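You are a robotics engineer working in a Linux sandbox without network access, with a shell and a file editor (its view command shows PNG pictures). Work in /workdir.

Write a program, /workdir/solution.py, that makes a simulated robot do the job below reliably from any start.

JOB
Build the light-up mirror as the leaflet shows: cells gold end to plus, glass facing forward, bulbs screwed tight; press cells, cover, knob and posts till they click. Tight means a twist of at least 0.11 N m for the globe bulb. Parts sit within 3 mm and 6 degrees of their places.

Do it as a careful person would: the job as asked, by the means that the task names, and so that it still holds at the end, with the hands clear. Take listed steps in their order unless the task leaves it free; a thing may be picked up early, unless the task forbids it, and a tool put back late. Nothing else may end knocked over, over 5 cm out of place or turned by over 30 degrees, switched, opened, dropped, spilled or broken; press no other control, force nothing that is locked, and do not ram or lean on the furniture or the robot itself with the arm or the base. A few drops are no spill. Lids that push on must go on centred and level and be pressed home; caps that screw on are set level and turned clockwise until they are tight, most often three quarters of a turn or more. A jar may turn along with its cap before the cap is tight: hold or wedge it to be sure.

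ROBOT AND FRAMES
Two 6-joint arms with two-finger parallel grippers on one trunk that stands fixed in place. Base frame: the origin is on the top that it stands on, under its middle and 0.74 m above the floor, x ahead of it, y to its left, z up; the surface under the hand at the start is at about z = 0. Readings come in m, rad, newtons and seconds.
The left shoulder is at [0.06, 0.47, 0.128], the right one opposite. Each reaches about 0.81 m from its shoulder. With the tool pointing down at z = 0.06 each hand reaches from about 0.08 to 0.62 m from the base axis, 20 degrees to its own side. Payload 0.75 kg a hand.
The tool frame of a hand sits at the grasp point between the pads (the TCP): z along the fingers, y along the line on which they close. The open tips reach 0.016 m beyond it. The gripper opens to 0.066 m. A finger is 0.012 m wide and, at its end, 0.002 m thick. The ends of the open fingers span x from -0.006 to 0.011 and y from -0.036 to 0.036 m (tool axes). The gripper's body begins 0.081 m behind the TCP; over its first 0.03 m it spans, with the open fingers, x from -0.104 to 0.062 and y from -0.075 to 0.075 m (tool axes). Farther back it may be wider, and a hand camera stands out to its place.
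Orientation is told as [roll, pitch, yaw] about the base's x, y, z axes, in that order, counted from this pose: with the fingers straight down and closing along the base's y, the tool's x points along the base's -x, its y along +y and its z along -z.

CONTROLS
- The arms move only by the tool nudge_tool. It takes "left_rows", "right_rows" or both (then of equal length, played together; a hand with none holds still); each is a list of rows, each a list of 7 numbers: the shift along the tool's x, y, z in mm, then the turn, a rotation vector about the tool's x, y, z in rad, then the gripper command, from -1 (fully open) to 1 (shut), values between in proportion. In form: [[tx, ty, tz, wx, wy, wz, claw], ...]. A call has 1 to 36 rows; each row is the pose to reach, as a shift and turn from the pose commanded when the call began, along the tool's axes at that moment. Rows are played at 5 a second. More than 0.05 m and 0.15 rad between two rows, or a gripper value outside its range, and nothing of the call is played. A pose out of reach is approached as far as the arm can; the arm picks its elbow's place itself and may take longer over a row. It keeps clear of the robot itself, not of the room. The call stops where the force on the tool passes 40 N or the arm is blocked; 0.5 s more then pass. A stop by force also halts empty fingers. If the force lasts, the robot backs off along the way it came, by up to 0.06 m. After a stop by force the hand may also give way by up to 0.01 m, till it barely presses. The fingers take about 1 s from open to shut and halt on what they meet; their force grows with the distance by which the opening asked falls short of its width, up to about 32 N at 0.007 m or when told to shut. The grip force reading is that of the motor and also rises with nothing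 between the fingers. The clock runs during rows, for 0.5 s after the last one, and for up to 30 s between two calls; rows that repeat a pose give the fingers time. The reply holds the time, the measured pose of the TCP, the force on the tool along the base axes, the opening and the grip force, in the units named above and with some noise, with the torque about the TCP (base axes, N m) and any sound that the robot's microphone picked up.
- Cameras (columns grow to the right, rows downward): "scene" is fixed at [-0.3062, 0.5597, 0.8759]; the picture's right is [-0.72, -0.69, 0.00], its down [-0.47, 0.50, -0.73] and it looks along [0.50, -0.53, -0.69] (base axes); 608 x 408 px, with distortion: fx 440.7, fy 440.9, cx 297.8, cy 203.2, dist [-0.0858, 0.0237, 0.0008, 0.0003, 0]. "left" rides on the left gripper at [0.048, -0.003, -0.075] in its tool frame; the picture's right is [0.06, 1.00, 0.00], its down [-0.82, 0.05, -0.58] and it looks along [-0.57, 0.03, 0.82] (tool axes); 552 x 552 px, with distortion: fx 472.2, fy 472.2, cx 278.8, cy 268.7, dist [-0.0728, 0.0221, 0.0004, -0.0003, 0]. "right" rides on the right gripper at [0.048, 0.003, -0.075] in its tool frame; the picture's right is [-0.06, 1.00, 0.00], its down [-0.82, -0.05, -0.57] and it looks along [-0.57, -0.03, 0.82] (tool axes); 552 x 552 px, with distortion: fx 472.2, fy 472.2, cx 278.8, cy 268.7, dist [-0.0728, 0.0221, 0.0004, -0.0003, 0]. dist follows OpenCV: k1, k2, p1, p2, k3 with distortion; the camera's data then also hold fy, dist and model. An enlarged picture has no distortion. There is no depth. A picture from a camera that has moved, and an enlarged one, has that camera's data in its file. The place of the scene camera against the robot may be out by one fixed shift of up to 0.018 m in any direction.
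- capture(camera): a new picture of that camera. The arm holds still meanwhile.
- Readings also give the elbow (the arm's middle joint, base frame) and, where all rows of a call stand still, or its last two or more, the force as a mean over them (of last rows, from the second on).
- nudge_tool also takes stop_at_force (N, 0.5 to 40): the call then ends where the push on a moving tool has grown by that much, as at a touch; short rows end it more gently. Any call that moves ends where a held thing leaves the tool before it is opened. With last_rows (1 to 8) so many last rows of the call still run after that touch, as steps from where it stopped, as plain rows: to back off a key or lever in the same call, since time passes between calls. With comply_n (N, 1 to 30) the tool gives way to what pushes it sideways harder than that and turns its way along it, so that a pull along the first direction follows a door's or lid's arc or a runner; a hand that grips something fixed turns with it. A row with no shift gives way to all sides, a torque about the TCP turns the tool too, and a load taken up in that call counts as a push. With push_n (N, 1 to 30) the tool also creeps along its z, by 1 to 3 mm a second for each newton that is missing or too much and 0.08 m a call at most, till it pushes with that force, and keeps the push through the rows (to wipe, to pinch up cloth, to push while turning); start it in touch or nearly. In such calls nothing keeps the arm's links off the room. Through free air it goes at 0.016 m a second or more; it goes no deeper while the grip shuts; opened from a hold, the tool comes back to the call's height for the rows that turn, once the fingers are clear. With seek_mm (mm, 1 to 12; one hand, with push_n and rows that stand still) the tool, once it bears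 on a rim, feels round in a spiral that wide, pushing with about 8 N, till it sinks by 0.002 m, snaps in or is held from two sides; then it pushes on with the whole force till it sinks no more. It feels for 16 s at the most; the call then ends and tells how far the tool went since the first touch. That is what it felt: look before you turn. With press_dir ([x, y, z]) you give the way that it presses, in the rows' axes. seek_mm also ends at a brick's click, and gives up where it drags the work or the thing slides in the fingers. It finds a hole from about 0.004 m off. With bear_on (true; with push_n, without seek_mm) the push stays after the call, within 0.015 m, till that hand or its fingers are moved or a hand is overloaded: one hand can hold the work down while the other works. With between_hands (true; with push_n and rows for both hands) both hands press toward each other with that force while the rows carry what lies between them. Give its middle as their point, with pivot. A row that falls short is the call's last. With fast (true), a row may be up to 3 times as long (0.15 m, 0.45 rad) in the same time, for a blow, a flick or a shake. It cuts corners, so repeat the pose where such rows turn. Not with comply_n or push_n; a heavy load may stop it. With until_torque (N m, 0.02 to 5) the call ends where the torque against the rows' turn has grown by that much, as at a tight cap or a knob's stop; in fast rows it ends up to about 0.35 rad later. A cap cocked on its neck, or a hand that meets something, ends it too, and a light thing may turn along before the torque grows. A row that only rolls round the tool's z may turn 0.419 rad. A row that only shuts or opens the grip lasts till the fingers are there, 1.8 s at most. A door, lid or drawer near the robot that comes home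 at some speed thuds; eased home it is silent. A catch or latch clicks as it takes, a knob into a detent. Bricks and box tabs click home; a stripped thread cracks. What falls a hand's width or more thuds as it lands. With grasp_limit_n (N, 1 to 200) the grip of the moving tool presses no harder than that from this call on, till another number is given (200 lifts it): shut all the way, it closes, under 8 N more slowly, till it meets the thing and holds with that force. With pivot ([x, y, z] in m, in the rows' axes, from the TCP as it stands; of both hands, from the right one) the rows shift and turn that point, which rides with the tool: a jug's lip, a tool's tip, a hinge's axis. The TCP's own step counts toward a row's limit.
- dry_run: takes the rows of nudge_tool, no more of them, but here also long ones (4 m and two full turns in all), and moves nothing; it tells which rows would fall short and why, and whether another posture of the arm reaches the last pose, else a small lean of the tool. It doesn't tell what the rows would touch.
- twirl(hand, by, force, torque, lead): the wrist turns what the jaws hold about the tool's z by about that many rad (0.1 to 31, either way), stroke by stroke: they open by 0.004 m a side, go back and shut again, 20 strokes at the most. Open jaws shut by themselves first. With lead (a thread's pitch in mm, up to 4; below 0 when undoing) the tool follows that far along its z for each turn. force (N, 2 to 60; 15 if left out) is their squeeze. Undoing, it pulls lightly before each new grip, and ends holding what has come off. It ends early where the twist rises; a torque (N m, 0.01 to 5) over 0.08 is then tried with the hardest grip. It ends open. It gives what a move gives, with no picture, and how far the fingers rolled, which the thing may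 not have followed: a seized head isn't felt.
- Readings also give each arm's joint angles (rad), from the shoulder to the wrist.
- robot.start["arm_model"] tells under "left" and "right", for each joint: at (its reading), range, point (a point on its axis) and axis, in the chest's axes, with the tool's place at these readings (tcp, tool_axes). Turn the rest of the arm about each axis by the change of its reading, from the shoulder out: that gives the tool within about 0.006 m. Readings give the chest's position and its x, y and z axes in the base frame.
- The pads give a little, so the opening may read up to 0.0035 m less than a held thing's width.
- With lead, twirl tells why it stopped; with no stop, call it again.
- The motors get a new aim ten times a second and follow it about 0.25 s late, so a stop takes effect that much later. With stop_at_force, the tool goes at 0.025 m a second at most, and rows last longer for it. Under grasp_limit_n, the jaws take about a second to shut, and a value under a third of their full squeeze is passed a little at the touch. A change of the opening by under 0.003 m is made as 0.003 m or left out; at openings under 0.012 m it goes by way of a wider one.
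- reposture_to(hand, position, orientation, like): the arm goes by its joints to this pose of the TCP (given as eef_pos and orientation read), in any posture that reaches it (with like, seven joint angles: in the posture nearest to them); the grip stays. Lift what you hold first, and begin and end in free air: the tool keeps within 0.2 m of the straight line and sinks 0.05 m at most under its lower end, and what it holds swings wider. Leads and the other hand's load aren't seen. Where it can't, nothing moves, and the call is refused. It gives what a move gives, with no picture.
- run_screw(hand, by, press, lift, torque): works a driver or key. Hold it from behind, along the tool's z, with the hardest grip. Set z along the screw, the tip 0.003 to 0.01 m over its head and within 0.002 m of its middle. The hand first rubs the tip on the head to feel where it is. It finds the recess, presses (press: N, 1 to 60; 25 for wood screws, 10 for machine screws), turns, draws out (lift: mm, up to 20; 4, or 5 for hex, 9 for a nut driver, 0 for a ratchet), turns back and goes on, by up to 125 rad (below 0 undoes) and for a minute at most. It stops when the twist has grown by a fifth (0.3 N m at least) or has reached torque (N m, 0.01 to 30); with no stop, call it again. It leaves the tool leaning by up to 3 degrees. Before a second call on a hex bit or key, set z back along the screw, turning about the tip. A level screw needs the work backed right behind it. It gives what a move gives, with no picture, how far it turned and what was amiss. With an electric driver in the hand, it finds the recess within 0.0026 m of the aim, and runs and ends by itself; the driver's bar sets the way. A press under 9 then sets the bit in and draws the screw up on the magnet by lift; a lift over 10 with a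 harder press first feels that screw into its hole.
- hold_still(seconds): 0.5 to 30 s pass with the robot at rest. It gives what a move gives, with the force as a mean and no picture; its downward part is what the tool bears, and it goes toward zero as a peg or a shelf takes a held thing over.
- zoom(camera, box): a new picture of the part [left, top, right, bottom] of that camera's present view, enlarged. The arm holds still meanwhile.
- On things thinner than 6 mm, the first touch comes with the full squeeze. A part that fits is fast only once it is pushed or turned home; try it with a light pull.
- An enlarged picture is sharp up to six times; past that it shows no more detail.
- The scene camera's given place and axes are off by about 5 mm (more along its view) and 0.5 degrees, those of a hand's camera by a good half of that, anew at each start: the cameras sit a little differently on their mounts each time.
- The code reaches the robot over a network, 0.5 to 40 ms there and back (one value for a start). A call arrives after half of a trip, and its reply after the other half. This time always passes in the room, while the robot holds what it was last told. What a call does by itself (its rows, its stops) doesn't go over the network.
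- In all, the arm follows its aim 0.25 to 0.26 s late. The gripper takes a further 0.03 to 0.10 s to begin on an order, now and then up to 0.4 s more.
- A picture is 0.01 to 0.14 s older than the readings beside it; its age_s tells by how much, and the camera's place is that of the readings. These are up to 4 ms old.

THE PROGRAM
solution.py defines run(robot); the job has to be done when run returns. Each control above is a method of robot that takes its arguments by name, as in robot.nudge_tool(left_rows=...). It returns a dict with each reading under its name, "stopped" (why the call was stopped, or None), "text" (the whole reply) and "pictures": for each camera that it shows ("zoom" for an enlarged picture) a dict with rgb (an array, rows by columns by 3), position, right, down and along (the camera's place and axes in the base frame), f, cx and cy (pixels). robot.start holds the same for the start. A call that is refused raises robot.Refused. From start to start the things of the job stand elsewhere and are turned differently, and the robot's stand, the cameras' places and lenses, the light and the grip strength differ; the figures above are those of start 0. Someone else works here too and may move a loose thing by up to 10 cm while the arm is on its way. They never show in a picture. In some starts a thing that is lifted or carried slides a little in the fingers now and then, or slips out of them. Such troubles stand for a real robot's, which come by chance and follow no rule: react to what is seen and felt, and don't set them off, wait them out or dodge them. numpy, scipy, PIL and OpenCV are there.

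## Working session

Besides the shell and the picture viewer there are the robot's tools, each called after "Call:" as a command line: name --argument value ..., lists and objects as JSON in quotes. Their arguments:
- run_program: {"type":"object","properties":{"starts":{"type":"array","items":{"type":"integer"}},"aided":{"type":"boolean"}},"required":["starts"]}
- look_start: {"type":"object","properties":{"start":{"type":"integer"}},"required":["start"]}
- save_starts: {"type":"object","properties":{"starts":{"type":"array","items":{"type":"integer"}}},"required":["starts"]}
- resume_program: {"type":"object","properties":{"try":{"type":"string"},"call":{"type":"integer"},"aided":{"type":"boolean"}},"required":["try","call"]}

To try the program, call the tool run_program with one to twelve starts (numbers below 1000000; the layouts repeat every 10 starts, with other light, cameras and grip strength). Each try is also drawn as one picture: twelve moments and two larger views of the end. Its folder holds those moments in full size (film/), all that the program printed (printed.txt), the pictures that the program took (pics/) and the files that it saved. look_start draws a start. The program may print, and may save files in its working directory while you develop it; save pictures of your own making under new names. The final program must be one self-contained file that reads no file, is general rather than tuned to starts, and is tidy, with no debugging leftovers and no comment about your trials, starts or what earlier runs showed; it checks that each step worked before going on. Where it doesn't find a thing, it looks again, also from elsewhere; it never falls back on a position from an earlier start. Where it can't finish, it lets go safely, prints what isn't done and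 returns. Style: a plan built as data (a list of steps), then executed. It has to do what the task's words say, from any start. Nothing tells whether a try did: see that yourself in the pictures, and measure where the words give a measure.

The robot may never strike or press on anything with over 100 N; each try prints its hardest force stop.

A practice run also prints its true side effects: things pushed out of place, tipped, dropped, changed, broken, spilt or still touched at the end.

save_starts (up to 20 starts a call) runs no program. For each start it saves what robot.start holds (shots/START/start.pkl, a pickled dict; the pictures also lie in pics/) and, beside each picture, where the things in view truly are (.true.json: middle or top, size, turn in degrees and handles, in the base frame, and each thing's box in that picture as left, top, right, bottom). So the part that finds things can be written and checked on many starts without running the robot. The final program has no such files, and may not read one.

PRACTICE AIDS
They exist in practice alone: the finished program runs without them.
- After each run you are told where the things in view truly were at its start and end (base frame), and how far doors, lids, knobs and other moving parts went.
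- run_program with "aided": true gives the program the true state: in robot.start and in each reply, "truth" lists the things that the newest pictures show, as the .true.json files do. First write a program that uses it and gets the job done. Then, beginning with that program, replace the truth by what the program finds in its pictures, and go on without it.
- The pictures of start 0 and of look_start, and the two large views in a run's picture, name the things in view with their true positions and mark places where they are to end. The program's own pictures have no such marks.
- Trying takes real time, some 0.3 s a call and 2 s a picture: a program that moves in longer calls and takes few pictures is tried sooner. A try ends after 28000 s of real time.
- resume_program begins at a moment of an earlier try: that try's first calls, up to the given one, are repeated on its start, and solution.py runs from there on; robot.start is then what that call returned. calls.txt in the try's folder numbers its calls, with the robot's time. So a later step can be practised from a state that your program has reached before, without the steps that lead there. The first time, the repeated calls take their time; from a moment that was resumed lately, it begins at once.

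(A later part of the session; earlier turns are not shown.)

```bash
cd /workdir && sed -n 350,500p src/s1_core.py
```

```text
    def loosen(self, deviation, axes=np.eye(4)):
        self.belief.cov[self.at, self.at] += adjoint(axes) * deviation ** 2 @ adjoint(axes).T

    def after(self, parent):
        """Pose and Jacobian (world motion per error) of the frame that this link hangs on parent."""
        start, jacobian = parent.locate() if parent else (np.eye(4), np.zeros((6, len(self.belief.mean))))
        end = start @ self.anchor @ pose(self.error[:3], self.error[3:])
        jacobian[:, self.at] = adjoint(end)
        return end, jacobian


class Thing:
    """Something that stands on the table (parent None), in another thing or in a hand."""

    def __init__(self, belief, name, shape, parent=None, place=np.eye(4), deviation=spread(0, 0)):
        self.name, self.shape, self.parent = name, shape, parent
        self.link = Link(belief, place, deviation)
        self.known = False

    def locate(self):
        return self.link.after(self.parent)

    @property
    def pose(self):
        return self.locate()[0]

    @property
    def middle(self):
        return apply(self.pose, self.shape.middle())

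    def hang(self, parent, world_pose, deviation, axes=None):
        self.parent = parent
        self.link.reset(inverse(parent.pose) @ world_pose if parent else world_pose, np.zeros(6))
        self.loosen(deviation, axes)

    def loosen(self, deviation, axes=None):
        """Allows for a motion along and about these axes of the world, or else along and about its own."""
        self.link.loosen(deviation, np.eye(4) if axes is None else inverse(self.pose) @ axes)


class Camera(Thing):
    def __init__(self, belief, name, shot, parent, parent_pose, deviation):
        place = frame(shot["right"], shot["down"], shot["along"], np.array(shot["position"]) * 1000)
        super().__init__(belief, name, None, parent, inverse(parent_pose) @ place, deviation)
        self.focal, self.centre = shot["f"], np.array([shot["cx"], shot["cy"]])
        self.size = np.array(shot["rgb"].shape[1::-1])


@dataclass
class Sight:
    """How well a picture bears out a thing's believed pose."""
    length: float = 0.0     # pixels of outline in view
    edges: float = 0.0      # the share of them that lies on edges
    colour: float = 1.0     # the share of its coloured spots that have their colour

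    @property
    def quality(self):
        return self.edges * (0.4 + 0.6 * self.colour)

    @property
    def good(self):
        return self.length > 40 and self.edges > (0.42 if self.colour > 0.4 else 0.72)


class Vision:
    """Takes pictures and corrects the belief by them."""

    def __init__(self, cell):
        self.cell, self.belief, self.arms, self.things = cell, cell.belief, cell.arms, cell.things

    def snap(self, camera, focus=None, span=None):
        """A picture of the whole view, or of about span mm round the point focus."""
        low, high = np.zeros(2), camera.size
        if focus is not None:
            point = apply(inverse(camera.pose), focus)
            share = np.clip(span * camera.focal / max(point[2], 1) / camera.size.min(), 0.2, 1)
            middle = point[:2] / max(point[2], 1) * camera.focal + camera.centre
            size = np.round(camera.size * share)
            low = np.clip(np.round(middle - size / 2), 0, camera.size - size)
            high = low + size
        self.cell.come_to_rest()
        reply = self.cell.call("zoom", camera=camera.name, box=[int(v) for v in (*low, *high)])
        return Picture(camera, reply["pictures"]["zoom"])

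    def _in_view(self, picture, thing, place, point_sets):
        """For each set of points of a thing at that place: which are in the picture and not hidden."""
        camera = picture.camera.pose
        points = apply(place, np.vstack(point_sets))
        local = apply(inverse(camera), points)
        free = (local[:, 2] > 30) & picture.shows(picture.project(local))
        bodies = [(place if t is thing else t.pose, t.shape.solids) for t in self.things if t.known or t is thing]
        bodies += [body for arm in self.arms if thing in self.things for body in arm.bodies(picture.camera)]
        free[free] = unhidden(camera[:3, 3], points[free], bodies)
        return np.split(free, np.cumsum([len(s) for s in point_sets])[:-1])

    def visible(self, picture, thing, place):
        """Masks of the visible points of a thing's outline and of each of its colours."""
        points, _ = thing.shape.outline(apply(inverse(place), picture.camera.pose[:3, 3]))
        outline, *spots = self._in_view(picture, thing, place, [points, *thing.shape.spots.values()])
        return outline, dict(zip(thing.shape.spots, spots))

    @staticmethod
    def trace(picture, thing, place, mask):
        """World points, pixels, normals and pixel lengths of the masked points of an outline."""
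        camera = picture.camera.pose
        points, directions = thing.shape.outline(apply(inverse(place), camera[:3, 3]))
        to_camera = inverse(camera) @ place
        pixels = picture.project(apply(to_camera, points[mask]))
        along = picture.project(apply(to_camera, points[mask] + 0.1 * directions[mask])) - pixels
        length = norm(along, axis=1) + 1e-9
        normals = along[:, ::-1] * (-1, 1) / length[:, None]
        return apply(place, points[mask]), pixels, normals, length * 10 * thing.shape.step

    @staticmethod
    def _gradient(picture, points, normals):
        """Pixels that each world point moves along its normal, per world motion."""
        camera = picture.camera.pose
        local = apply(inverse(camera), points)
        pull = np.c_[normals, -(normals * local[:, :2]).sum(1) / local[:, 2]] * picture.focal / local[:, 2:]
        pull = pull @ camera[:3, :3].T
        return np.c_[pull, np.cross(points, pull)]

    def _solve(self, picture, prior, terms):
        """One step of the iterated filter. Returns the covariance that goes with the new mean."""
        count = len(prior)
        total, pull = np.zeros((count, count)), np.zeros(count)
        for thing, points, gradient, misses, weights in terms:
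            relative = thing.locate()[1] - picture.camera.locate()[1]
            information = gradient.T @ (gradient * weights[:, None])
            to_world = adjoint(pose(points.mean(0)))
            floor = to_world @ np.diag(spread(0.08, 0.08) ** 2) @ to_world.T
            temper = np.linalg.inv(np.eye(6) + information @ floor)
            total += relative.T @ temper @ information @ relative
            pull += relative.T @ temper @ gradient.T @ (weights * misses)
        cov = np.linalg.solve(np.eye(count) + self.belief.cov @ total, self.belief.cov)
        self.belief.mean = prior + cov @ (pull + total @ (self.belief.mean - prior))
        return (cov + cov.T) / 2

    def _align(self, picture, things, prior, widest):
        """Draws the outlines onto the picture's edges, within an ever narrower band."""
        cov, masks, bands = self.belief.cov, {}, {}
        for turn in range(9):
            terms = []
            for thing in things:
                place, jacobian = thing.locate()
                if turn in (0, 4):
                    masks[thing] = self.visible(picture, thing, place)[0]
                if masks[thing].sum() < 8:
                    continue
                points, pixels, normals, lengths = self.trace(picture, thing, place, masks[thing])
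```

```bash
cd /workdir && cat src/s3_arm.py
```

```text
# ---------------------------------------------------------------- arms

JOINTS = [0, 1, 3, 4, 5, 6]
STIFFNESS = np.array([43, 265, 227, 15, 74, 10]) * 1000.0       # N mm per rad
SLACK = np.array([1.2, 1.2, 1.5, 4, 4, 4]) / 1000               # joint errors that change with the posture
SIDEWAYS = np.array([1, 0, 0, 1, 0, 1], bool)                   # joints that may rest while the hand goes down
MOUNT = spread((2.3, 2.3, 3.5), 0.4)                            # how far a hand's camera may be from its given place
OPEN = 66.0
PADS, TIPS = np.array([2.5, 0, 8]), np.array([3.5, 0, 16])     # in the tool frame
FINGERS_DOWN = turned(Y, np.pi)
FINGER = [(x, y, 16) for x in (-2.5, 9.7) for y in (-0.8, 3.8)] + [(x, y, -15) for x in (-14, 17) for y in (0, 17)] \
    + [(x, y, z) for x in (-28, 31) for y in (2, 27) for z in (-48, -80)]
TIP_BALLS = np.array([(3 + k * x, r, z, r) for x, z, r in ((4.2, 12.5, 3), (5.5, 4, 4.5), (7, -6, 6.5), (8, -17, 9)) for k in (1, -1)])
FINGER_BALLS = np.array([(-9, 12, -32, 13), (11, 12, -32, 13), (-15, 14, -55, 15), (17, 14, -55, 15)])
HAND_BALLS = np.array([(x, y, -92, 17) for x in (-9, 9) for y in (-62, -37, -12, 12, 37, 62)]
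                      + [(48, 0, -78, 15), (-78, 14, -122, 30), (-78, -14, -122, 30), (0, 0, -130, 36), (0, 0, -180, 40)])


def pointing(place, heading, lean=0.0):
    """A tool pose whose camera looks towards heading and whose fingers lean that way (degrees)."""
    return pose(place, Z * heading * DEG) @ turned(Y, -lean * DEG) @ FINGERS_DOWN


def reading(reply, side):
    roll, pitch, yaw = reply[side + "_orientation"]
    place = np.array(reply[side + "_eef_pos"]) * 1000
    return pose(place, Z * yaw) @ turned(Y, pitch) @ turned(X, roll) @ FINGERS_DOWN


class Arm:
    """One arm. Poses are true poses of the tool, as far as they are known; joints are as the motors read."""

    def __init__(self, cell, side):
        start, belief = cell.robot.start, cell.belief
        model, chest = start["arm_model"][side], np.array(start["chest position"]) * 1000
        self.cell, self.side = cell, side
        self.home, self.limits = np.array(model["at"])[JOINTS], np.array(model["range"])[JOINTS]
        self.pivots = np.array(model["point"])[JOINTS] * 1000 + chest
        self.axes = np.array([unit(axis) for axis in np.array(model["axis"])[JOINTS]])
        self.twists = np.array([np.r_[np.c_[np.cross(np.eye(3), axis), np.cross(pivot, axis)], np.zeros((1, 4))]
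                                for pivot, axis in zip(self.pivots, self.axes)])
        self.tool = frame(*model["tool_axes"], np.array(model["tcp"]) * 1000 + chest)
        self.foot = np.array([(*self.pivots[0, :2], z, radius) for z, radius in ((0, 85), (50, 70), (110, 55))])
        self.base = Link(belief, np.eye(4), spread((3, 3, 2), (0.5, 0.5, 0.7)))
        self.offsets = Link(belief, np.eye(4), np.array([1, 1, 1, 3, 3, 3]) * DEG)
        self.slack = Link(belief, np.eye(4), SLACK)
        self.camera = Camera(belief, side, start["pictures"][side], self, reading(start, side), MOUNT)
        self.fingers = Thing(belief, "fingers", None, self, pose(), spread(0.05, 0.02))
        self.joints, self.fingers.known = self.home, True
        self.read(start)
        self.aim, self.lag, self.trend, self.command = self.joints, np.zeros(6), np.zeros(6), None
        self.drag = np.array([[-3, -26, -9, -3, -4, -3], [3, 0, 5, 3, 4, 3]]) / 1000
        self.opening, self.adrift = OPEN, True

    # kinematics

    def _chain(self, joints):
        """The tool's pose, and a point on and the axis of each joint."""
        angles = (joints - self.home)[:, None, None]
        steps = np.eye(4) + np.sin(angles) * self.twists + (1 - np.cos(angles)) * self.twists @ self.twists
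        for k in range(1, 6):
            steps[k] = steps[k - 1] @ steps[k]
        pivots = (steps[:, :3, :3] @ self.pivots[:, :, None])[..., 0] + steps[:, :3, 3]
        return steps[5] @ self.tool, pivots, (steps[:, :3, :3] @ self.axes[:, :, None])[..., 0]

    def _invert(self, goal, joints):
        for _ in range(25):
            m, pivots, axes = self._chain(joints)
            miss = np.r_[goal[:3, 3] - m[:3, 3], rotation_vector(goal @ inverse(m))]
            if norm(miss[:3]) < 0.01 and norm(miss[3:]) < 5e-5:
                return joints
            step = np.linalg.lstsq(np.c_[np.cross(axes, m[:3, 3] - pivots), axes].T, miss, rcond=None)[0]
            joints = joints + step * min(1, 0.4 / abs(step).max())
        return None

    def _true_chain(self, joints):
        base = pose(self.base.error[:3], self.base.error[3:])
        m, pivots, axes = self._chain(joints + self.offsets.error + self.slack.error)
        return base @ m, apply(base, pivots), axes @ base[:3, :3].T

    def locate(self):
        m, pivots, axes = self._true_chain(self.joints)
        jacobian = self.base.after(None)[1]
        jacobian[:, self.offsets.at] = jacobian[:, self.slack.at] = np.c_[np.cross(pivots, axes), axes].T
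        return m, jacobian

    def pose_at(self, joints):
        return self._true_chain(joints)[0]

    @property
    def pose(self):
        return self.pose_at(self.joints)

    @property
    def pads(self):
        """The frame whose x-y plane lies between the pads, with its x level."""
        across = self.pose[:3, 1]
        level = np.cross(Z, across)
        return frame(level, np.cross(across, level), across, apply(self.pose, PADS))

    def solve(self, goal, near=None, margin=0.04):
        """The joints that truly put the tool at goal, or None."""
        error = self.offsets.error + self.slack.error
        if near is None:
            bearing = np.arctan2(*(goal[:2, 3] - self.pivots[0, :2])[::-1])
            sideways = pose(turn=-Z * bearing)[:3, :3] @ goal[:3, 1]
            roll = np.arctan2(-sideways[0], sideways[1]) * -(self.axes[5] @ self.tool[:3, 2])
            near = np.array([bearing * self.axes[0, 2], 0, 1.8, 0, 1.3, roll])
        joints = self._invert(inverse(pose(self.base.error[:3], self.base.error[3:])) @ goal, near + error)
        return joints - error if joints is not None and self.allows(joints - error, margin) else None

    def allows(self, joints, margin):
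        """Whether the joints are within their ranges, with wrist and elbow bent."""
        inside = (joints > self.limits[:, 0] + margin) & (joints < self.limits[:, 1] - margin)
        return inside.all() and joints[4] > 0.2 and joints[2] > 0.15

    # the room that it takes

    def balls(self, joints, opening=None, tips=True):
        """Balls (centre, radius) that enclose the fingers, the rest of the hand and the arm."""
        m, pivots, _ = self._true_chain(joints)
        half = (self.width if opening is None else opening) / 2
        finger = np.vstack([TIP_BALLS, FINGER_BALLS]) if tips else FINGER_BALLS
        hand = np.vstack([(finger + (0, half, 0, 0)) * (1, k, 1, 1) for k in (1, -1)] + [HAND_BALLS])
        limbs = np.vstack([np.linspace(pivots[1], pivots[2], 6)[3:], np.linspace(pivots[2], pivots[4], 6)])
        return np.vstack([np.c_[apply(m, hand[:, :3]), hand[:, 3]], np.c_[limbs, np.full(9, 42)]])

    def bodies(self, camera):
        """What of this arm may stand in a camera's way, as poses with solids."""
        m = self.pose
        bodies = [(m @ pose(Y * k * self.width / 2), [solid]) for k, solid in zip((1, -1), FINGER_SOLIDS)]
        if camera is not self.camera:
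            _, pivots, _ = self._true_chain(self.joints)
            limbs = [Solid(np.vstack([p + corners([-38] * 3, [38] * 3) for p in pivots[[a, b]]])) for a, b in ((1, 2), (2, 4))]
            bodies += [(m, HAND_SOLIDS), (np.eye(4), limbs)]
        return bodies

    # moving

    def read(self, reply):
        joints = np.array(reply[self.side + "_joint angles"])[JOINTS]
        finer = self._invert(reading(reply, self.side), joints)
        joints = finer if finer is not None and abs(finer - joints).max() < 0.02 else joints
        self.slack.fade(np.exp(-norm(joints - self.joints) / 0.7), SLACK)
        self.joints, self.width = joints, reply[self.side + "_width"] * 1000
        self.force, self.torque = norm(reply[self.side + "_ft_force"]), reply[self.side + "_wrist_torque"][2]

    def synchronise(self):
        """Makes the commanded pose known, in free air."""
        m = self._chain(self.joints)[0]
        r = (m @ FINGERS_DOWN)[:3, :3]
        angles = [np.arctan2(r[2, 1], r[2, 2]), -np.arcsin(r[2, 0]), np.arctan2(r[1, 0], r[0, 0])]
        self.aim, self.lag = self.joints, np.zeros(6)
        self.command = m
        with suppress(self.cell.robot.Refused):
            self.cell.call("reposture_to", hand=self.side, position=list(m[:3, 3] / 1000), orientation=angles,
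                           like=list(np.insert(self.joints, 2, 0)))
            self.command, self.adrift = m, False

    def _drag(self, joints):
        """How far the command must lead each joint against friction, going down and going up."""
        pivots = self._chain(joints)[1]
        return self.drag * (1, norm((pivots[4] - pivots[1])[:2]) / 400, 1, 1, 1, 1)

    def play(self, path, leads=None, **options):
        """Plays one row for each set of joints. The command leads them by their friction, and further by leads.
        False if the torque that was asked for ended it."""
        commands, last = [], self.command
        for k, joints in enumerate(path):
            self.aim, self.trend = joints, np.clip(self.trend + joints - self.aim, -0.001, 0.001)
            self.lag = np.select([self.trend <= -0.001, self.trend >= 0.001], self._drag(joints), self.lag)
            lead = self.lag + (0 if leads is None else leads[k])
            command = self._chain(np.clip(joints + lead, *(self.limits + (0.012, -0.012)).T))[0]
            step = inverse(last) @ command
            count = int(max(norm(step[:3, 3]) / 48, norm(rotation_vector(step)) / 0.145)) + 1
            commands += [last @ pose(step[:3, 3] * i / count, rotation_vector(step) * i / count) for i in range(1, count + 1)]
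            commands[-1] = last = command
        for done in range(0, len(commands), 36):
            steps = [inverse(self.command) @ command for command in commands[done:done + 36]]
            rows = [[*map(float, np.r_[s[:3, 3], rotation_vector(s)]), 1 - self.opening / 33] for s in steps]
            reply = self.cell.call("nudge_tool", **{self.side + "_rows": rows}, **options)
            if "until_torque" in options and "torque" in str(reply["stopped"]):
                return False
            if reply["stopped"] or "out of reach" in reply["text"]:
                self.lose_track()
                raise Trouble(f"the {self.side} arm was stopped")
            self.command = commands[done + len(steps) - 1]
        return True

    def lose_track(self):
        """After a stop of either arm, the commanded pose is known only roughly."""
        self.command, self.aim, self.adrift = self._chain(self.joints)[0], self.joints, True
        self.lag, self.trend = np.zeros((2, 6))

    def grip(self, opening, force=200):
        self.opening = float(np.clip(opening, 0, OPEN))
        for _ in range(3):
            before = self.width
            rows = [[0, 0, 0, 0, 0, 0, 1 - self.opening / 33]] * 2
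            self.cell.call("nudge_tool", **{self.side + "_rows": rows}, grasp_limit_n=force)
            if abs(self.width - self.opening) < 1.5 or abs(self.width - before) < 0.5:
                break

    def straight(self, goal, step=6.0):
        """The joints along a straight line from the present aim to goal."""
        start = self.pose_at(self.aim)
        way = inverse(start) @ goal
        count = int(max(norm(way[:3, 3]) / step, norm(rotation_vector(way)) * 150 / step)) + 1
        path = [self.aim]
        for share in np.arange(1, count + 1) / count:
            path.append(self.solve(start @ pose(way[:3, 3] * share, rotation_vector(way) * share), path[-1], 0.015))
            if path[-1] is None:
                raise NoWay(f"the {self.side} arm cannot reach")
        return path[1:]

    def slide(self, goal, step=6.0):
        path = self.straight(goal, step)
        self.play(path + path[-1:])

    def rise(self, height, step=6.0):
        self.slide(raised(self.pose_at(self.aim), height), step)

    def settle(self, goal, sway=0.02):
        """Comes to rest at goal from a little above, with every joint turning the way it will on going down,
        and learns from the miss how the friction holds the joints back."""
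        joints, above = self.solve(goal, self.aim, 0.02), self.solve(raised(goal, 10), self.aim, 0.0)
        if joints is None or above is None:
            raise NoWay(f"the {self.side} arm cannot reach")
        back = 1.5 * (above - joints)
        back = np.where(back < -0.002, -1, 1) * np.maximum(abs(back), sway * np.array([0.8, 0.6, 0.8, 1, 1, 1]))
        if self.pose_at(joints + back)[2, 3] < goal[2, 3] + 6:
            back += above - joints
        start = np.clip(joints + back, *(self.limits + (0.012, -0.012)).T)
        self.play([*np.linspace(self.aim, start, 4)[1:], *np.linspace(start, joints, 9), *[joints] * 3])
        way, scale = ((back < 0).astype(int), np.arange(6)), self._drag(joints)[0] / self.drag[0]
        self.drag[way] += np.clip(np.where(SIDEWAYS, 0.3, 0.45) * (joints - self.joints) / scale, -0.012, 0.012)
        self.drag += np.maximum(0, self.drag[0] - self.drag[1] + 0.001) * [[-0.5], [0.5]]

    def steady(self, goal, play, marks=((0, 0, 0),)):
        """Settles again and again, till these points of the tool frame lie within play of their aim, seen from above."""
        for attempt in range(8):
            self.settle(goal)
            miss = apply(self.pose, marks) - apply(goal, marks)
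            note("   steady", miss.ravel(), (self.joints - self.aim) * 1000)
            if norm(miss[:, :2], axis=1).max() < play * (0.8 + attempt / 10) and abs(miss[:, 2]).max() < 2.5:
                break
        self.aim = np.where(SIDEWAYS, self.joints, self.aim)
        self.lag[SIDEWAYS] = self.trend[SIDEWAYS] = 0

    def roll(self, angle, drop=0.0, step=0.3, **options):
        """Turns the last joint clockwise, seen from above, while the hand sinks by drop. False if it was stopped."""
        end = self.solve(raised(self.pose_at(self.aim), -drop), self.aim, 0.0) if drop else self.aim
        end = end + np.eye(6)[5] * angle * np.sign(self.axes[5] @ self.tool[:3, 2])
        path = list(np.linspace(self.aim, end, int(abs(angle) / step) + 2)[1:])
        return self.play(path + path[-1:], **options)

    def twist(self, torque):
        """Turns on, bit by bit, till the hand bears that torque at rest, and relaxes. Tells whether it got there."""
        for _ in range(30):
            self.roll(0.012)
            note("twist", self.joints[5], self.torque)
            if reached := self.torque > torque:
                break
        self.roll(-0.8 * abs(self.aim[5] - self.joints[5]))
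        return reached

    def bearing(self):
        """About how hard the hand bears down, in N, from how far it is held above its aim."""
        m, pivots, axes = self._true_chain(self.joints)
        give = (np.cross(axes, m[:3, 3] - pivots)[:, 2] ** 2 / STIFFNESS).sum()
        return (m[2, 3] - self.pose_at(self.aim)[2, 3]) / max(give, 0.6)

    def _level(self):
        """Takes the height that the hand has for its aim."""
        place = self.pose_at(self.aim)
        joints = self.solve(raised(place, self.pose[2, 3] - place[2, 3]), self.aim, 0.0)
        self.aim = self.aim if joints is None else joints

    def ease(self):
        """Ceases to bear down: each joint rests where it is."""
        self.aim, self.trend, self.lag = self.joints, np.zeros(6), self._drag(self.joints).mean(0)
        self.play([self.aim] * 2)

    def bear_down(self, at, until):
        """Bears down ever harder on the point at, without straying sideways, until that function is true."""
        trim, lead = np.zeros((2, 6))
        for force in range(6, 49, 3):
            self._level()
            if until() or self.force > 33:
                break
            _, pivots, axes = self._true_chain(self.aim)
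            trim += 0.5 * (self.aim - self.joints)
            before, lead = lead, trim - force * np.cross(axes, at - pivots)[:, 2] / STIFFNESS
            self.play([self.aim] * 4, [(before + lead) / 2] + [lead] * 3)
            note("press", force, self.force, self.pose[:3, 3] - self.pose_at(self.aim)[:3, 3], self.cell.heard)
        self.play([self.aim] * 3, [lead / 2, 0, 0])

    def travel(self, goal, margins=(22, 15, 9)):
        """Goes to goal through free air, the slower the less room there is."""
        joints = self.solve(goal)
        if joints is None:
            raise NoWay(f"the {self.side} arm cannot reach")
        if self.adrift:
            self.synchronise()
        margin, stops = next(((m, stops) for m in margins if (stops := self.cell.route(self, joints, m))), (0, None))
        if not stops:
            raise NoWay(f"the {self.side} arm has no free way")
        note(f"narrow way {margin}" if margin < 22 else None)
        path, last = [], self.aim
        for stop in stops:
            path += list(np.linspace(last, stop, int(self.span(last, stop) / (2 * margin - 6)) + 2)[1:])
            last = stop
        path[-1:] = list(np.linspace(path[-2] if len(path) > 1 else self.aim, joints, 3)[1:])
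        self.play(path + [joints])

    def span(self, a, b):
        """About how far the hand goes between two sets of joints."""
        reach = norm((self._chain((a + b) / 2)[0][:3, 3] - self.pivots[0])[:2])
        return norm((b - a) * (reach, reach, 350, 280, 280, 280))


FINGER_SOLIDS = [Solid(np.array(FINGER) * (1, k, 1)) for k in (1, -1)]
HAND_SOLIDS = [Solid(corners(*box)) for box in (((-24, -78, -106), (24, 78, -74)), ((20, -14, -100), (66, 14, -64)),
                                                ((-106, -34, -150), (-45, 34, -95)), ((-40, -40, -230), (40, 40, -100)))]
```

```bash
cd /workdir && cat src/s4_cell.py
```

```text
# ---------------------------------------------------------------- the work cell

WORK_AREA = np.array([200.0, 0, 25]), (140, 400)    # middle and half size of the table within reach
POLE = np.array([(0, 0, z, 52) for z in (0, 50)] + [(-0.4 * k, 0, 80 + k, 42) for k in range(0, 500, 40)])
FLAT = spread((1, 1, 0), (0, 0, 0.4))               # how well a thing on the table stays put
HOLDER_TURNS = np.arange(-36, 37, 4) * DEG


class Cell:
    """The robot and the things round it."""

    def __init__(self, robot):
        self.robot, self.belief = robot, Belief()
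        self.arms = [Arm(self, side) for side in ("left", "right")]
        self.scene = Camera(self.belief, "scene", robot.start["pictures"]["scene"], None, np.eye(4), spread(11, 0.5))
        self.table = Thing(self.belief, "table", None)
        self.things, self.holders, self.backdrop, self.heard = [], [], [], []
        self.nests = defaultdict(list)      # for each kind of part, the hosts and places that are made for it
        self.vision, self.chance, self.resting = Vision(self), np.random.default_rng(0), True

    def call(self, control, **arguments):
        reply = getattr(self.robot, control)(**arguments)
        if control != "zoom":
            self.resting = False
            for arm in self.arms:
                arm.read(reply)
                if reply["stopped"]:
                    arm.lose_track()
        if reply.get("heard"):
            self.heard.append(reply["heard"])
        return reply

    def come_to_rest(self):
        """Waits till the arms have ceased to sway, so that their readings go with the next picture."""
        for _ in range(0 if self.resting else 4):
            before = [arm.joints for arm in self.arms]
            self.call("hold_still", seconds=0.5)
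            sway = max(arm.span(joints, arm.joints) for arm, joints in zip(self.arms, before))
            self.resting = sway < 0.45
            if sway < 1.2:
                break

    def add(self, name, shape, parent=None, place=np.eye(4), deviation=FLAT):
        self.things.append(Thing(self.belief, name, shape, parent, place, deviation))
        self.nests[name].append((parent, place))
        return self.things[-1]

    def other(self, arm):
        return self.arms[1 - self.arms.index(arm)]

    def nearest_arms(self, place):
        return sorted(self.arms, key=lambda arm: norm(arm.pivots[0] - place[:3, 3]))

    def contents(self, holder):
        return [thing for thing in self.things if thing.parent is holder]

    def family(self, thing):
        """A thing with all that rests in it."""
        return [thing] + [member for part in self.contents(thing) for member in self.family(part)]

    # keeping clear

    def clearance(self, ignore, balls=POLE):
        """A function that tells about how far each of some points is from the nearest thing or ball."""
        solids = [(t.pose, solid) for t in self.things if t.known and t not in ignore for solid in t.shape.solids]
        faces = [solid.faces @ inverse(place) for place, solid in solids + self.backdrop] + [np.array([[0, 0, 0, np.inf]])]
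        firsts, faces = np.cumsum([0] + [len(f) for f in faces[:-1]]), np.vstack(faces)

        def distances(points):
            to_solids = np.maximum.reduceat(points @ faces[:, :3].T + faces[:, 3], firsts, axis=1).min(1)
            return np.minimum(to_solids, (cdist(points, balls[:, :3]) - balls[:, 3]).min(1))
        return distances

    def gauge(self, arm, ignore=(), opening=None, others=(), alone=False, tips=True):
        """A function that tells, for joints of the arm, the least gap between it (with its load) and all else."""
        load, other = self.contents(arm), self.other(arm)
        postures = () if alone else (other.joints, *others)
        distances = self.clearance([*load, *ignore], np.vstack([POLE, arm.foot, other.foot] + [other.balls(j) + (0, 0, 0, 10) for j in postures]))
        carried = [apply(inverse(arm.pose) @ t.pose, t.shape.outline(AFAR)[0][::9]) for t in load if t not in ignore]
        carried = np.vstack(carried + [np.zeros((0, 3))])

        def gap(joints):
            balls = arm.balls(joints, opening, tips)
            if len(carried):
                balls = np.vstack([balls, np.c_[apply(arm.pose_at(joints), carried), np.zeros(len(carried))]])
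            return (np.minimum(distances(balls[:, :3]), balls[:, 2]) - balls[:, 3]).min()
        return gap

    def route(self, arm, goal, margin):
        """Stops, in joints, of a way to goal that keeps that margin from everything, except near its ends; or None."""
        gap = self.gauge(arm)
        start = arm.aim
        least = [min(margin, gap(end) - 1.5) for end in (start, goal)]

        def clear(a, b):
            count = int(arm.span(a, b) / (margin / 2)) + 2
            for joints in self.chance.permutation(np.linspace(a, b, count)):
                needed = min(low + margin * arm.span(end, joints) / 150 for end, low in zip((start, goal), least))
                if gap(joints) < min(margin, needed):
                    return False
            return True

        def exits(end):
            """Joints, above and nearer to the shoulder, that can be reached straight from end."""
            m = arm.pose_at(end)
            inward = (arm.pivots[0] - m[:3, 3]) * (1, 1, 0)
            shifts = [Z * up + inward * share for up in (15, 45, 90, 140, 200) for share in (0, 0.12, 0.3)]
            found = [arm.solve(pose(shift) @ m, end) for shift in shifts]
            return [end] + [joints for joints in found if joints is not None and clear(end, joints)]

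        if gap(goal) < -3:
            return None
        if clear(start, goal):
            return [goal]
        ups, downs = exits(start), exits(goal)
        ways = [[up, down] for up in ups for down in downs]
        for scatter in (0.1, 0.2, 0.3, 0.4, 0.5):
            for way in sorted(ways, key=lambda w: sum(map(arm.span, [start, *w], [*w, goal]))):
                if all(map(clear, way, way[1:])):
                    return [*way, goal]
            ways = []
            for _ in range(80):
                up, down = self.chance.choice(ups), self.chance.choice(downs)
                between = up + (down - up) * self.chance.uniform(0, 1, 6) + self.chance.normal(0, scatter, 6) * (1, 1, 1, 0, 1, 0)
                ways += [[up, between, down]] if arm.allows(between, 0.05) else []
        return None

    def withdraw(self, arm):
        """Takes an arm to its own side, out of the other's way."""
        side = np.sign(arm.pivots[0, 1])
        rest = pointing(arm.pivots[0] * (1, 1, 0) + (230, -side * 90, 290), -side * 35)
        if norm(arm.pose[:3, 3] - rest[:3, 3]) > 40:
            arm.travel(rest)

    # looking

    def view(self, arm, target, bearing, elevation, distance):
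        """The tool pose from which the arm's camera sees target, looking towards bearing and down by elevation."""
        forward = pose(turn=Z * bearing * DEG)[:3, :3] @ (np.cos(elevation * DEG), 0, -np.sin(elevation * DEG))
        tool = pointing((0, 0, 0), bearing, 90 - elevation - 33)
        return pose(target - forward * distance - apply(tool, arm.camera.link.anchor[:3, 3])) @ tool

    def tour(self, arm, target, things, count, distances=(170, 215, 270), elevations=(20, 35, 50, 65), margin=22, others=()):
        """Takes the arm to well separated places from which it sees most of the things near target, and yields at each."""
        gap = self.gauge(arm, others=others)
        points = np.vstack([target] + [apply(t.pose, t.shape.outline(AFAR)[0]) for t in things])
        points = points[np.argsort(norm(points - target, axis=1))[:len(points) // 2 + 1:3]]
        bodies = [(t.pose, t.shape.solids) for t in self.things if t.known and t not in things]
        bodies += self.other(arm).bodies(arm.camera)
        outward = np.arctan2(*(target - arm.pivots[0])[1::-1]) / DEG
        offers = []
        for bearing in outward + np.arange(-75, 76, 15):
            for elevation in elevations:
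                for distance in distances:
                    tool = self.view(arm, target, bearing, elevation, distance)
                    joints = arm.solve(tool, margin=0.1)
                    room = 0 if joints is None or joints[4] < 0.35 or abs(joints[5]) > 1.8 else gap(joints)
                    if room < margin:
                        continue
                    eye = (tool @ arm.camera.link.anchor)[:3, 3]
                    merit = (0.05 + unhidden(eye, points, bodies).mean()) * (distances[0] / distance) ** 0.8
                    merit *= (1 - abs(elevation - elevations[1]) / 150) * min(1, room / 50) ** 0.4
                    offers.append((merit, unit(eye - target), tool))
                    break
        seen = []
        while offers and len(seen) < count:
            offers.sort(key=lambda offer: offer[0] * min([1.0] + [norm(offer[1] - direction) for direction in seen]))
            _, direction, tool = offers.pop()
            try:
                arm.travel(tool, (22,))
            except NoWay:
                continue
            seen.append(direction)
            yield

    def calibrate(self, arm):
        """Finds how the hand's camera sits against the fingers: the best match from many first guesses."""
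        views, results, fingers = [], [], arm.fingers
        for opening in (36, OPEN):
            arm.grip(opening)
            views.append((self.vision.snap(arm.camera), finger_shape(arm.width)))
        undo = self.vision.remember(fingers)
        while len(results) < 300 and not any(match > 1.95 for match, _ in results):
            guess, match = self.belief.mean.copy(), 0
            guess[arm.camera.link.at] = self.chance.normal(0, MOUNT * 1.2)
            for picture, shape in views:
                fingers.shape = shape
                match += self.vision.fit(picture, [fingers], guess, 7)[fingers].edges
                guess = None
            results.append((match, self.vision.remember(fingers)))
            note(DBG.setdefault("cal", []).append((match, arm.camera.link.error[:3].copy())))
            undo()
        max(results, key=first)[1]()
        note("calibration", calsum())

    def pin(self, picture, holder):
        """Fits a picture of a holder, and searches if the nearest match is poor. Tells how well it matches."""
        undo = self.vision.remember(holder)
        sight = self.vision.fit(picture)[holder]
        if sight.edges < 0.8:
            undo()
            self.vision.acquire(picture, self.family(holder), holder.pose, 70, np.arange(-12, 13, 3) * DEG, 3)
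            sight = self.vision.fit(picture)[holder]
        return sight.edges

    def survey(self):
        """Finds the holders and what is in them from afar, or else by going over the table with a hand's camera."""
        middle, reach = WORK_AREA
        for camera in chain([self.scene], self.sweep(middle + Y * 250), self.sweep(middle - Y * 250), self.sweep(middle)):
            picture = self.vision.snap(camera, *((middle, 700) if camera is self.scene else ()))
            for holder in self.holders:
                if not holder.known:
                    holder.hang(None, pose(middle * (1, 1, 0)), FLAT)
                    self.vision.acquire(picture, self.family(holder), pose(middle), reach, HOLDER_TURNS, 5, FLAT * 30)
            if all(holder.known for holder in self.holders):
                return
        raise Trouble("the kit is not to be seen")

    def sweep(self, target, things=(), count=2, distances=(340, 390, 290), elevations=(50, 65, 80)):
        """Takes a hand that holds nothing to places well above target, and yields its camera at each."""
        arm = min((arm for arm in self.arms if not self.contents(arm)), key=lambda arm: norm(arm.pivots[0] - target))
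        if not self.contents(self.other(arm)):
            self.withdraw(self.other(arm))
        for _ in self.tour(arm, target, things, count, distances, elevations, 40):
            yield arm.camera

    def check_holder(self, holder, picture, sights):
        """Searches for a holder that the picture should show and does not. Tells whether it is found to have moved."""
        bar = sights[holder].quality + 0.1 if sights[holder].good else 0
        if sights[holder].length < 150 or bar > 0.75:
            return False
        return self.vision.acquire(picture, self.family(holder), holder.pose, 120, HOLDER_TURNS, 5, FLAT * 30, bar) > 0

    def holder_under(self, point):
        """The holder that a point is over, or the table."""
        return next((h for h in self.holders if h.shape.solids[0].gap(apply(inverse(h.pose), point * (1, 1, 0))) < 1), self.table)

    def heights(self, points):
        """The height of the holder or table under each point."""
        heights = np.zeros(len(points))
        for holder in self.holders:
            slab = holder.shape.solids[0]
            heights[slab.gap(apply(inverse(holder.pose), points * (1, 1, 0))) < 1] = slab.corners[:, 2].max()
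        return heights

    def free_places(self, part):
        """Poses, picked by chance, in which a part could rest clear of all else, each with what it would rest on."""
        middle, reach = WORK_AREA
        rests, outline = part.shape.rests, part.shape.outline(AFAR)[0][::9]
        distances = {holder: self.clearance([part, holder]) for holder in (self.table, *self.holders[1:])}
        for spot in middle + self.chance.uniform(-0.9, 0.9, (1500, 3)) * (*reach, 0):
            spot[2], holder = self.heights(spot[None])[0], self.holder_under(spot)
            place = part.shape.resting(rests[self.chance.integers(len(rests))], self.chance.uniform(0, 7), spot)
            points = apply(place, outline)
            if holder in distances and distances[holder](points).min() > 20:
                if (self.heights(spot + 1.2 * (points - spot)) == spot[2]).all():
                    yield holder, place

    def take_stock(self, picture):
        """Fits a picture, and searches it for holders that have moved."""
        sights = self.vision.fit(picture)
        if any([self.check_holder(holder, picture, sights) for holder in self.holders]):
            sights = self.vision.fit(picture)
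        return sights

    def hunt(self, part, spot):
        """Searches for a part near spot, from afar and then from close by. Gives the best match and its pose."""
        hunt, part.known = Hunt(self, part), False
        for camera in chain(self.sweep(spot, count=3), [self.scene]):
            picture = self.vision.snap(camera, *((spot, 420) if camera is self.scene else ()))
            self.take_stock(picture)
            hunt.add(picture)
        places = hunt.refine(hunt.scan(spot, 170, 5) + hunt.nests + [part.pose])
        note("hunt", part.name, hunt.match(places[0]), [show(p) for p in places])
        part.hang(self.table, places[0], FLAT)
        part.known, spot = True, part.middle
        for camera in self.sweep(spot, [part], 4, (190, 240, 300), (35, 50, 65)):
            picture = self.vision.snap(camera, spot, 110 + 2 * norm(np.ptp(part.shape.corners(), axis=0)))
            self.vision.fit(picture, [t for t in self.things if t is not part])
            hunt.add(picture)
        places = hunt.refine(places + hunt.scan(spot, 24, 3) + [nest for nest in hunt.nests if norm(nest[:3, 3] - spot) < 80])
        note("hunted", part.name, 0, hunt.match(places[0]), [show(p) for p in places], keep_hunt(hunt, places[0]))
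        return hunt.match(places[0]), places[0]

    def confirm(self, thing, spot):
        """Looks from several sides near spot till a picture shows a thing at its believed place."""
        for camera in chain(self.sweep(spot, [thing], 3), [self.scene]):
            sight = self.take_stock(self.vision.snap(camera, *((spot, 350) if camera is self.scene else ())))[thing]
            if sight.good and sight.quality > 0.6:
                return True
        return False

    def find(self, thing, loose):
        """Makes sure of a thing's place; a loose one may lie anywhere on the table."""
        spots = [WORK_AREA[0] + (x, y, 0) for y in (-150, 150, -400, 400) for x in (-130, 110)]
        spots = sorted([thing.middle * (1, 1, 0) + Z * 25] + spots, key=lambda spot: norm((spot - thing.middle)[:2]))
        found = thing.known and self.confirm(thing, thing.middle)
        if not found and loose:
            results = []
            while spots and not any(match > 0.74 for match, _ in results):
                results.append(self.hunt(thing, spots.pop(0)))
            match, place = max(results, key=first)
            thing.hang(self.holder_under(apply(place, thing.shape.middle())), place, spread(0.7, 2))
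            found = thing.known = match > 0.55
        if not found and not any(self.confirm(thing, spot) for spot in spots):
            raise Lost(f"the {thing.name} is not to be seen")
        for arm in self.arms:
            if not self.contents(arm):
                self.withdraw(arm)
```

```bash
cd /workdir && sed -n 1,330p src/s5_job.py
```

```text
# ---------------------------------------------------------------- the plan

@dataclass(frozen=True)
class Kind:
    """How a kind of part is held and fitted."""
    holds: tuple            # the points that the fingers may close on, the best first
    width: float            # how wide the part is there
    lift: float             # how far it must rise to leave its tray
    depth: float            # how far above its seat it first meets what takes it
    marks: tuple            # the points of it that must find their way in
    shy: float = 3.0        # how far above its seat it may stop before it is pressed
    play: float = 0.8       # how far the marks may be off for a try
    headings: tuple = (90, -90)
    turns: tuple = (0,)     # turns about z that leave the part the same
    deep: float = 0.0       # how far the middle of the pads goes past the point that they close on
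    room: tuple = (9, 7)    # how far each finger stands off it on taking it and at the seat

    @cached_property
    def grasps(self):
        """Poses of the tool in the part's frame, each with a cost."""
        return [(1.5 * rank, pointing(hold, heading, lean) @ pose(Z * self.deep - PADS))
                for (rank, hold), lean, heading in product(enumerate(self.holds), LEANS, self.headings)]


ROUND, FOOT = tuple(range(0, 360, 30)), ((0, 0, 0),)
KINDS = {
    "cell": Kind(((0, 0, 0), (0, 18, 0), (0, -18, 0)), 18, 25, 23, ((0, -32, 0), (0, 32, 0)), 7, deep=-4, room=(9, 2)),
    "cover": Kind(((0, 0, 18),), 12, 20, 6, ((0, -40, 0), (0, 40, 0)), turns=(0, 180)),
    "knob": Kind(((0, 0, 8),), 26, 25, 11, FOOT, headings=ROUND, deep=-3),
    "post": Kind(((0, 0, 122), (0, 0, 80)), 22, 35, 24, FOOT, 6, headings=(90, -90, 0, 180), turns=(0, 180)),
    "mirror": Kind(((0, 0, 97),), 6, 35, 131, ((0, -92, 0), (0, 92, 0)), play=1.2),
    "rail": Kind(((0, 0, 14),), 32, 20, 11, ((0, -100, 0), (0, 100, 0)), turns=(0, 180)),
    "bulb": Kind(((0, 0, 40.5),), 33, 35, 7.5, FOOT, 2, headings=ROUND, turns=ROUND, deep=7.5),
    "magnifier": Kind(((0, 0, 70.2),), 56, 35, 24, FOOT, headings=(0, 180), deep=12, room=(5, 5)),
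}
LEANS = (0, 10, 18, 26, -15, -25, 35, -35, 45, -45, 55, -55, 65, -65, 90, -90, 135, -135, 180)


@dataclass(frozen=True)
class Step:
    action: str             # "press" till it clicks, "set" in, or "screw" tight
    part: str
    host: str
    seat: tuple             # where the part ends, in its host's frame


PLAN = [
    Step("press", "cell", "plinth", (-9.5, 62, 15)),
    Step("press", "cell", "plinth", (-40.5, 62, 15)),
    Step("press", "cover", "plinth", (-25, 62, 24)),
    Step("press", "knob", "plinth", (-30, -30, 30.5)),
    Step("press", "post", "plinth", (45, -100, 6)),
    Step("press", "post", "plinth", (45, 100, 6)),
    Step("set", "mirror", "plinth", (45, 0, 30)),
    Step("set", "rail", "plinth", (45, 0, 150.2)),
    *[Step(action, "bulb", "rail", (0, y, z)) for y in (93, 31, -31, -93) for action, z in (("set", 23.5), ("screw", 15.4))],
    Step("set", "magnifier", "plinth", (-30, -92, 6)),
]


def lay_out(cell):
    """Puts the kit into the cell: the plinth, and the parts as they come in their two trays."""
    snug, lying = spread((0.6, 0.6, 0.15), (0.4, 0.4, 0.8)), spread((1, 1, 0.15), (0.2, 0.2, 1))
    plinth = cell.add("plinth", plinth_shape())
    small, large = cell.add("bulb tray", tray_shape()), cell.add("frame tray", tray_shape(half_y=88, top=24))
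    for y in (43, -43):
        cell.add("cell", cell_shape(), small, pose((-14, y, 31)), lying)
    cell.add("cover", cover_shape(), small, pose((-88, 35, 22)), lying)
    cell.add("knob", knob_shape(), small, pose((-88, -55, 22)), lying)
    for x in (45, 105):
        for y in (40, -40):
            cell.add("bulb", bulb_shape(), small, pose((x, y, 6)), snug)
    for x in (85, -85):
        cell.add("post", post_shape(), large, pose((x, 0, 6)), snug)
    cell.add("mirror", mirror_shape(), large, pose((0, 62, 6), Z * 90 * DEG), snug)
    cell.add("rail", rail_shape(), large, pose((0, -62, 24), Z * 90 * DEG), lying)
    cell.add("magnifier", magnifier_shape(), large, pose((0, 0, 6), Z * 90 * DEG), snug)
    cell.holders = [plinth, small, large]


# ---------------------------------------------------------------- doing a step

@dataclass
class Way:
    """A way to take a part somewhere."""
    cost: float
    arm: Arm
    grasp: np.ndarray       # the tool's pose in the part's frame
    opening: float
    end: np.ndarray


def fingertip(tool):
    """The height of the lowest corner of the fingertips."""
    return apply(tool, TIPS)[2] - 6 * abs(tool[2, 0])


def slant(tool):
    """How awkward it is that the fingers do not point straight down."""
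    sway, down = abs(tool[2, 1]), min(1, -tool[2, 2])
    return 3 * np.arccos(down) + 6 * sway if sway < 0.55 and down > 0.4 else np.inf


def strain(arm, tool, rise, gap):
    """How awkward it is for an arm to come down by rise to that pose of its tool."""
    if (low := arm.solve(tool, margin=0.08)) is None or (high := arm.solve(raised(tool, rise), low, 0.08)) is None:
        return np.inf
    if (gaps := np.array([gap(low), gap(high)])).min() < -0.5:
        return np.inf
    return slant(tool) + abs(low[5]) / 2 + (12 - gaps).clip(0).sum() / 8 + 2 * max(0, 0.9 - high[2])


GRIPPED = spread(1, (0.5, 1, 0.7))      # how a part may shift as the pads close on it
LET_GO = spread(1, 1)
GLOBE = (0, 0, 40.5)
STROKE = 2.8        # rad of one turn of the wrist
TWIST = 0.35        # N m that a bulb must take; 0.11 are asked for
TRIES = 9


class Fitting:
    """One part's way to its seat."""

    def __init__(self, cell, action, part, host, seat):
        self.cell, self.vision, self.action, self.part, self.host, self.seat = cell, cell.vision, action, part, host, seat
        self.kind = KINDS[part.name]
        self.depth, self.turns = self.kind.depth, self.kind.turns
        self.arm = self.grasp = self.home = None
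        self.finished, self.upright, self.tries, self.failed = False, True, 0, []

    @property
    def done(self):
        return self.finished and self.part.parent is self.host and self.over_seat

    @property
    def over_seat(self):
        return norm(self.misses()[:, :2], axis=1).max() < 12

    @property
    def seated(self):
        return norm(self.misses()[:, :2], axis=1).max() < 4 and abs(self.misses()[:, 2]).max() < max(4, self.kind.shy)

    @property
    def held(self):
        return self.arm is not None and self.part.parent is self.arm

    @property
    def gripped(self):
        return self.arm.width > max(1.2, self.kind.width / 2)

    def attempt(self):
        """Goes on from where the part is now."""
        self.tries += 1
        try:
            if self.tries > 1:
                self.recover()
            if self.action != "screw":
                self.bring()
            elif self.over_seat:
                self.screw()
            else:
                raise Trouble("it is not in its socket")
        except Lost:
            raise
        except (Trouble, self.cell.robot.Refused) as trouble:
            note(traceback.format_exc())
            print(f"{self.part.name}: {trouble}")
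        if self.tries >= TRIES and not self.done:
            raise Trouble(f"the {self.part.name} cannot be fitted")

    def bring(self):
        if self.held and not self.choose_seat():
            self.put_back()
        if not self.held and not self.seated:
            if not (way := self.way_to_seat(self.part.pose)):
                if not self.rearrange():
                    self.shove()
                return
            self.seat, self.upright = inverse(self.host.pose) @ way.end, True
            self.fetch(way)
        if self.held:
            self.insert()
            if self.action == "press":
                self.arm.bear_down(self.part.pose[:3, 3], lambda: self.clicked() or self.height() < -1.2)
            self.release()
        if self.part.parent is not self.host:
            self.part.hang(self.host, self.part.pose, LET_GO)
        if self.action == "press" and not self.clicked():
            self.push_home()
        self.finished = True
        self.cell.heard.clear()

    def recover(self):
        """Finds out, after a trouble, where the part and its host are."""
        self.free_hand()
        self.cell.find(self.host if self.held else self.part, not self.held)

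    def free_hand(self):
        """Lifts the part clear, or takes the fingers off it if it is in its seat or no longer between them."""
        arm, part = self.arm, self.part
        if self.held:
            arm.grip(0)
            if self.gripped and not self.seated:
                self.lift()
                return
            part.hang(self.host if self.gripped else self.cell.table, part.pose, LET_GO)
            part.known = self.gripped
        if arm is not None and norm(arm.pose[:3, 3] - part.middle) < 120:
            if arm.width > 1.2:
                arm.grip(max(arm.width, self.kind.width + 2 * self.kind.room[1]))
            with suppress(NoWay):
                arm.rise(35)
            arm.grip(OPEN)

    def abandon(self):
        self.free_hand()
        if self.held:
            self.put_back()

    def put_back(self):
        """Puts the part back where it came from."""
        back = Fitting(self.cell, "set", self.part, *self.home)
        back.arm, back.grasp, back.home, back.depth = self.arm, self.grasp, self.home, self.kind.lift - 15
        back.turns = (0,)
        back.choose_seat()
        try:
            back.insert()
        except NoWay:
            raise
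        except Trouble:
            back.descend()
        back.let_go(self.part.pose, LET_GO)

    # taking

    def grasps(self, place):
        """The tool poses that hold the part where it has that pose, clear of what it lies on, each with a cost."""
        floor = apply(place, self.part.shape.corners())[:, 2].min() + 1.5
        for cost, grasp in self.kind.grasps:
            if slant(tool := place @ grasp) < np.inf:
                tool = tool @ pose(Z * max(0, floor - fingertip(tool)) / tool[2, 2])
                failures = sum(abs(apply(tool - other, AROUND)).max() < 9 for other in self.failed)
                if failures < 2:
                    yield cost + 1.5 * failures, tool

    def best_way(self, place, ends, rise):
        """The least awkward way to take the part from place and lower it by rise to one of these poses, or None.
        The more a pose is turned from the first, the more it costs."""
        kind, cell, motion = self.kind, self.cell, ends[0] @ inverse(place)
        grasps = sorted(((cost + slant(tool) + slant(motion @ tool), cost, tool) for cost, tool in self.grasps(place)), key=first)
        nested = any(norm((host.pose @ nest - place)[:3, 3]) < 12 for host, nest in cell.nests[self.part.name])
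        for (room, tips), arm in product(((kind.room[0], True), (3, not nested)), cell.nearest_arms(place)):
            best = Way(np.inf, arm, None, kind.width + 2 * room, None)
            at_start = cell.gauge(arm, [self.part], best.opening, alone=True, tips=tips)
            at_end = cell.gauge(arm, [self.part], kind.width + 4, alone=True, tips=False)
            for least, cost, tool in grasps:
                if least < best.cost and (cost := cost + strain(arm, tool, kind.lift + 10, at_start)) < best.cost:
                    grasp = inverse(place) @ tool
                    for end in ends:
                        total = cost + strain(arm, end @ grasp, rise, at_end) + 0.6 * norm(rotation_vector(inverse(end) @ ends[0]))
                        if total < best.cost:
                            best.cost, best.grasp, best.end = total, grasp, end
            if best.cost < np.inf:
                return best
        return None

    def way_to_seat(self, place):
        return self.best_way(place, [self.host.pose @ self.seat @ turned(Z, turn * DEG) for turn in self.turns], self.depth + 40)

    def rearrange(self):
        """Lays the part down in a place from which there is a way to its seat. Tells whether it could."""
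        part, offers = self.part, []
        for holder, place in islice(self.cell.free_places(part), 200 if self.best_way(part.pose, [part.pose], 0) else 0):
            if (way := self.best_way(part.pose, [place], 40)) and (onward := self.way_to_seat(place)):
                offers.append((way.cost + 2 * onward.cost, way, holder))
            if len(offers) == 6:
                break
        if offers:
            _, way, holder = min(offers, key=first)
            note("rearrange", len(offers), holder.name, show(way.end))
            self.fetch(way)
            self.home = holder, inverse(holder.pose) @ way.end
            self.put_back()
        return bool(offers)

    def shoves(self):
        """Ways to push the part, with shut fingers, along what it lies on to where it has more room."""
        cell, part = self.cell, self.part
        points, floor = apply(part.pose, part.shape.outline(AFAR)[0][::4]), cell.heights(part.middle[None])[0]
        distances = cell.clearance([part, cell.holder_under(part.middle)])
        gaps = {arm: cell.gauge(arm, [part], 0, alone=True) for arm in cell.arms}
        lengths = np.arange(0, 200, 10)
        for along in circle(0, 1, Z, 48)[0]:
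            rooms = np.array([distances(points + along * length).min() for length in lengths])
            free = np.minimum.accumulate(rooms) > min(0, rooms[0]) - 2
            free &= (lengths > 20) & (rooms > 12) & (cell.heights(part.middle + np.outer(lengths, along)) <= floor)
            costs = np.where(free, lengths / 40 + (30 - rooms).clip(0) / 4, np.inf)
            behind = part.middle + along * (((points - part.middle) @ along).min() - 12)
            behind[2] = max(floor + 3, part.middle[2] - 2)
            for arm, heading, lean in product(cell.arms, ROUND, (0, 25)) if free.any() else ():
                tool = pointing(behind, heading, lean) @ pose(-TIPS)
                path = [pose(along * share * (lengths[costs.argmin()] + 8)) @ tool for share in (0, 0.5, 1)]
                yield costs.min() + sum(strain(arm, stop, 40, gaps[arm]) for stop in path), arm, path[0], path[-1]

    def shove(self):
        cost, arm, start, end = min(self.shoves(), key=first, default=(np.inf, None, None, None))
        if cost == np.inf:
            raise Trouble("no grasp is within reach")
        note("shove", cost, arm.side, show(start), show(end))
        self.arm, motion = arm, end @ inverse(start)
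        self.cell.withdraw(self.cell.other(arm))
        arm.grip(0)
        arm.travel(raised(start, 50))
        arm.steady(raised(start, 36), 1.5)
        arm.rise(start[2, 3] - arm.pose[2, 3], 4)
        self.part.known = False
        arm.slide(motion @ arm.pose_at(arm.aim), 3)
        self.part.hang(self.part.parent, motion @ self.part.pose, FLAT)
        arm.rise(50)
        arm.grip(OPEN)

    def headroom(self, tool):
        """How far the tool must rise for its fingertips to be clear above the part."""
        return apply(self.part.pose, self.part.shape.corners())[:, 2].max() - fingertip(tool) + 6

    def close_in(self, opening):
        """Brings the open fingers round the part."""
        part, arm = self.part, self.arm
```

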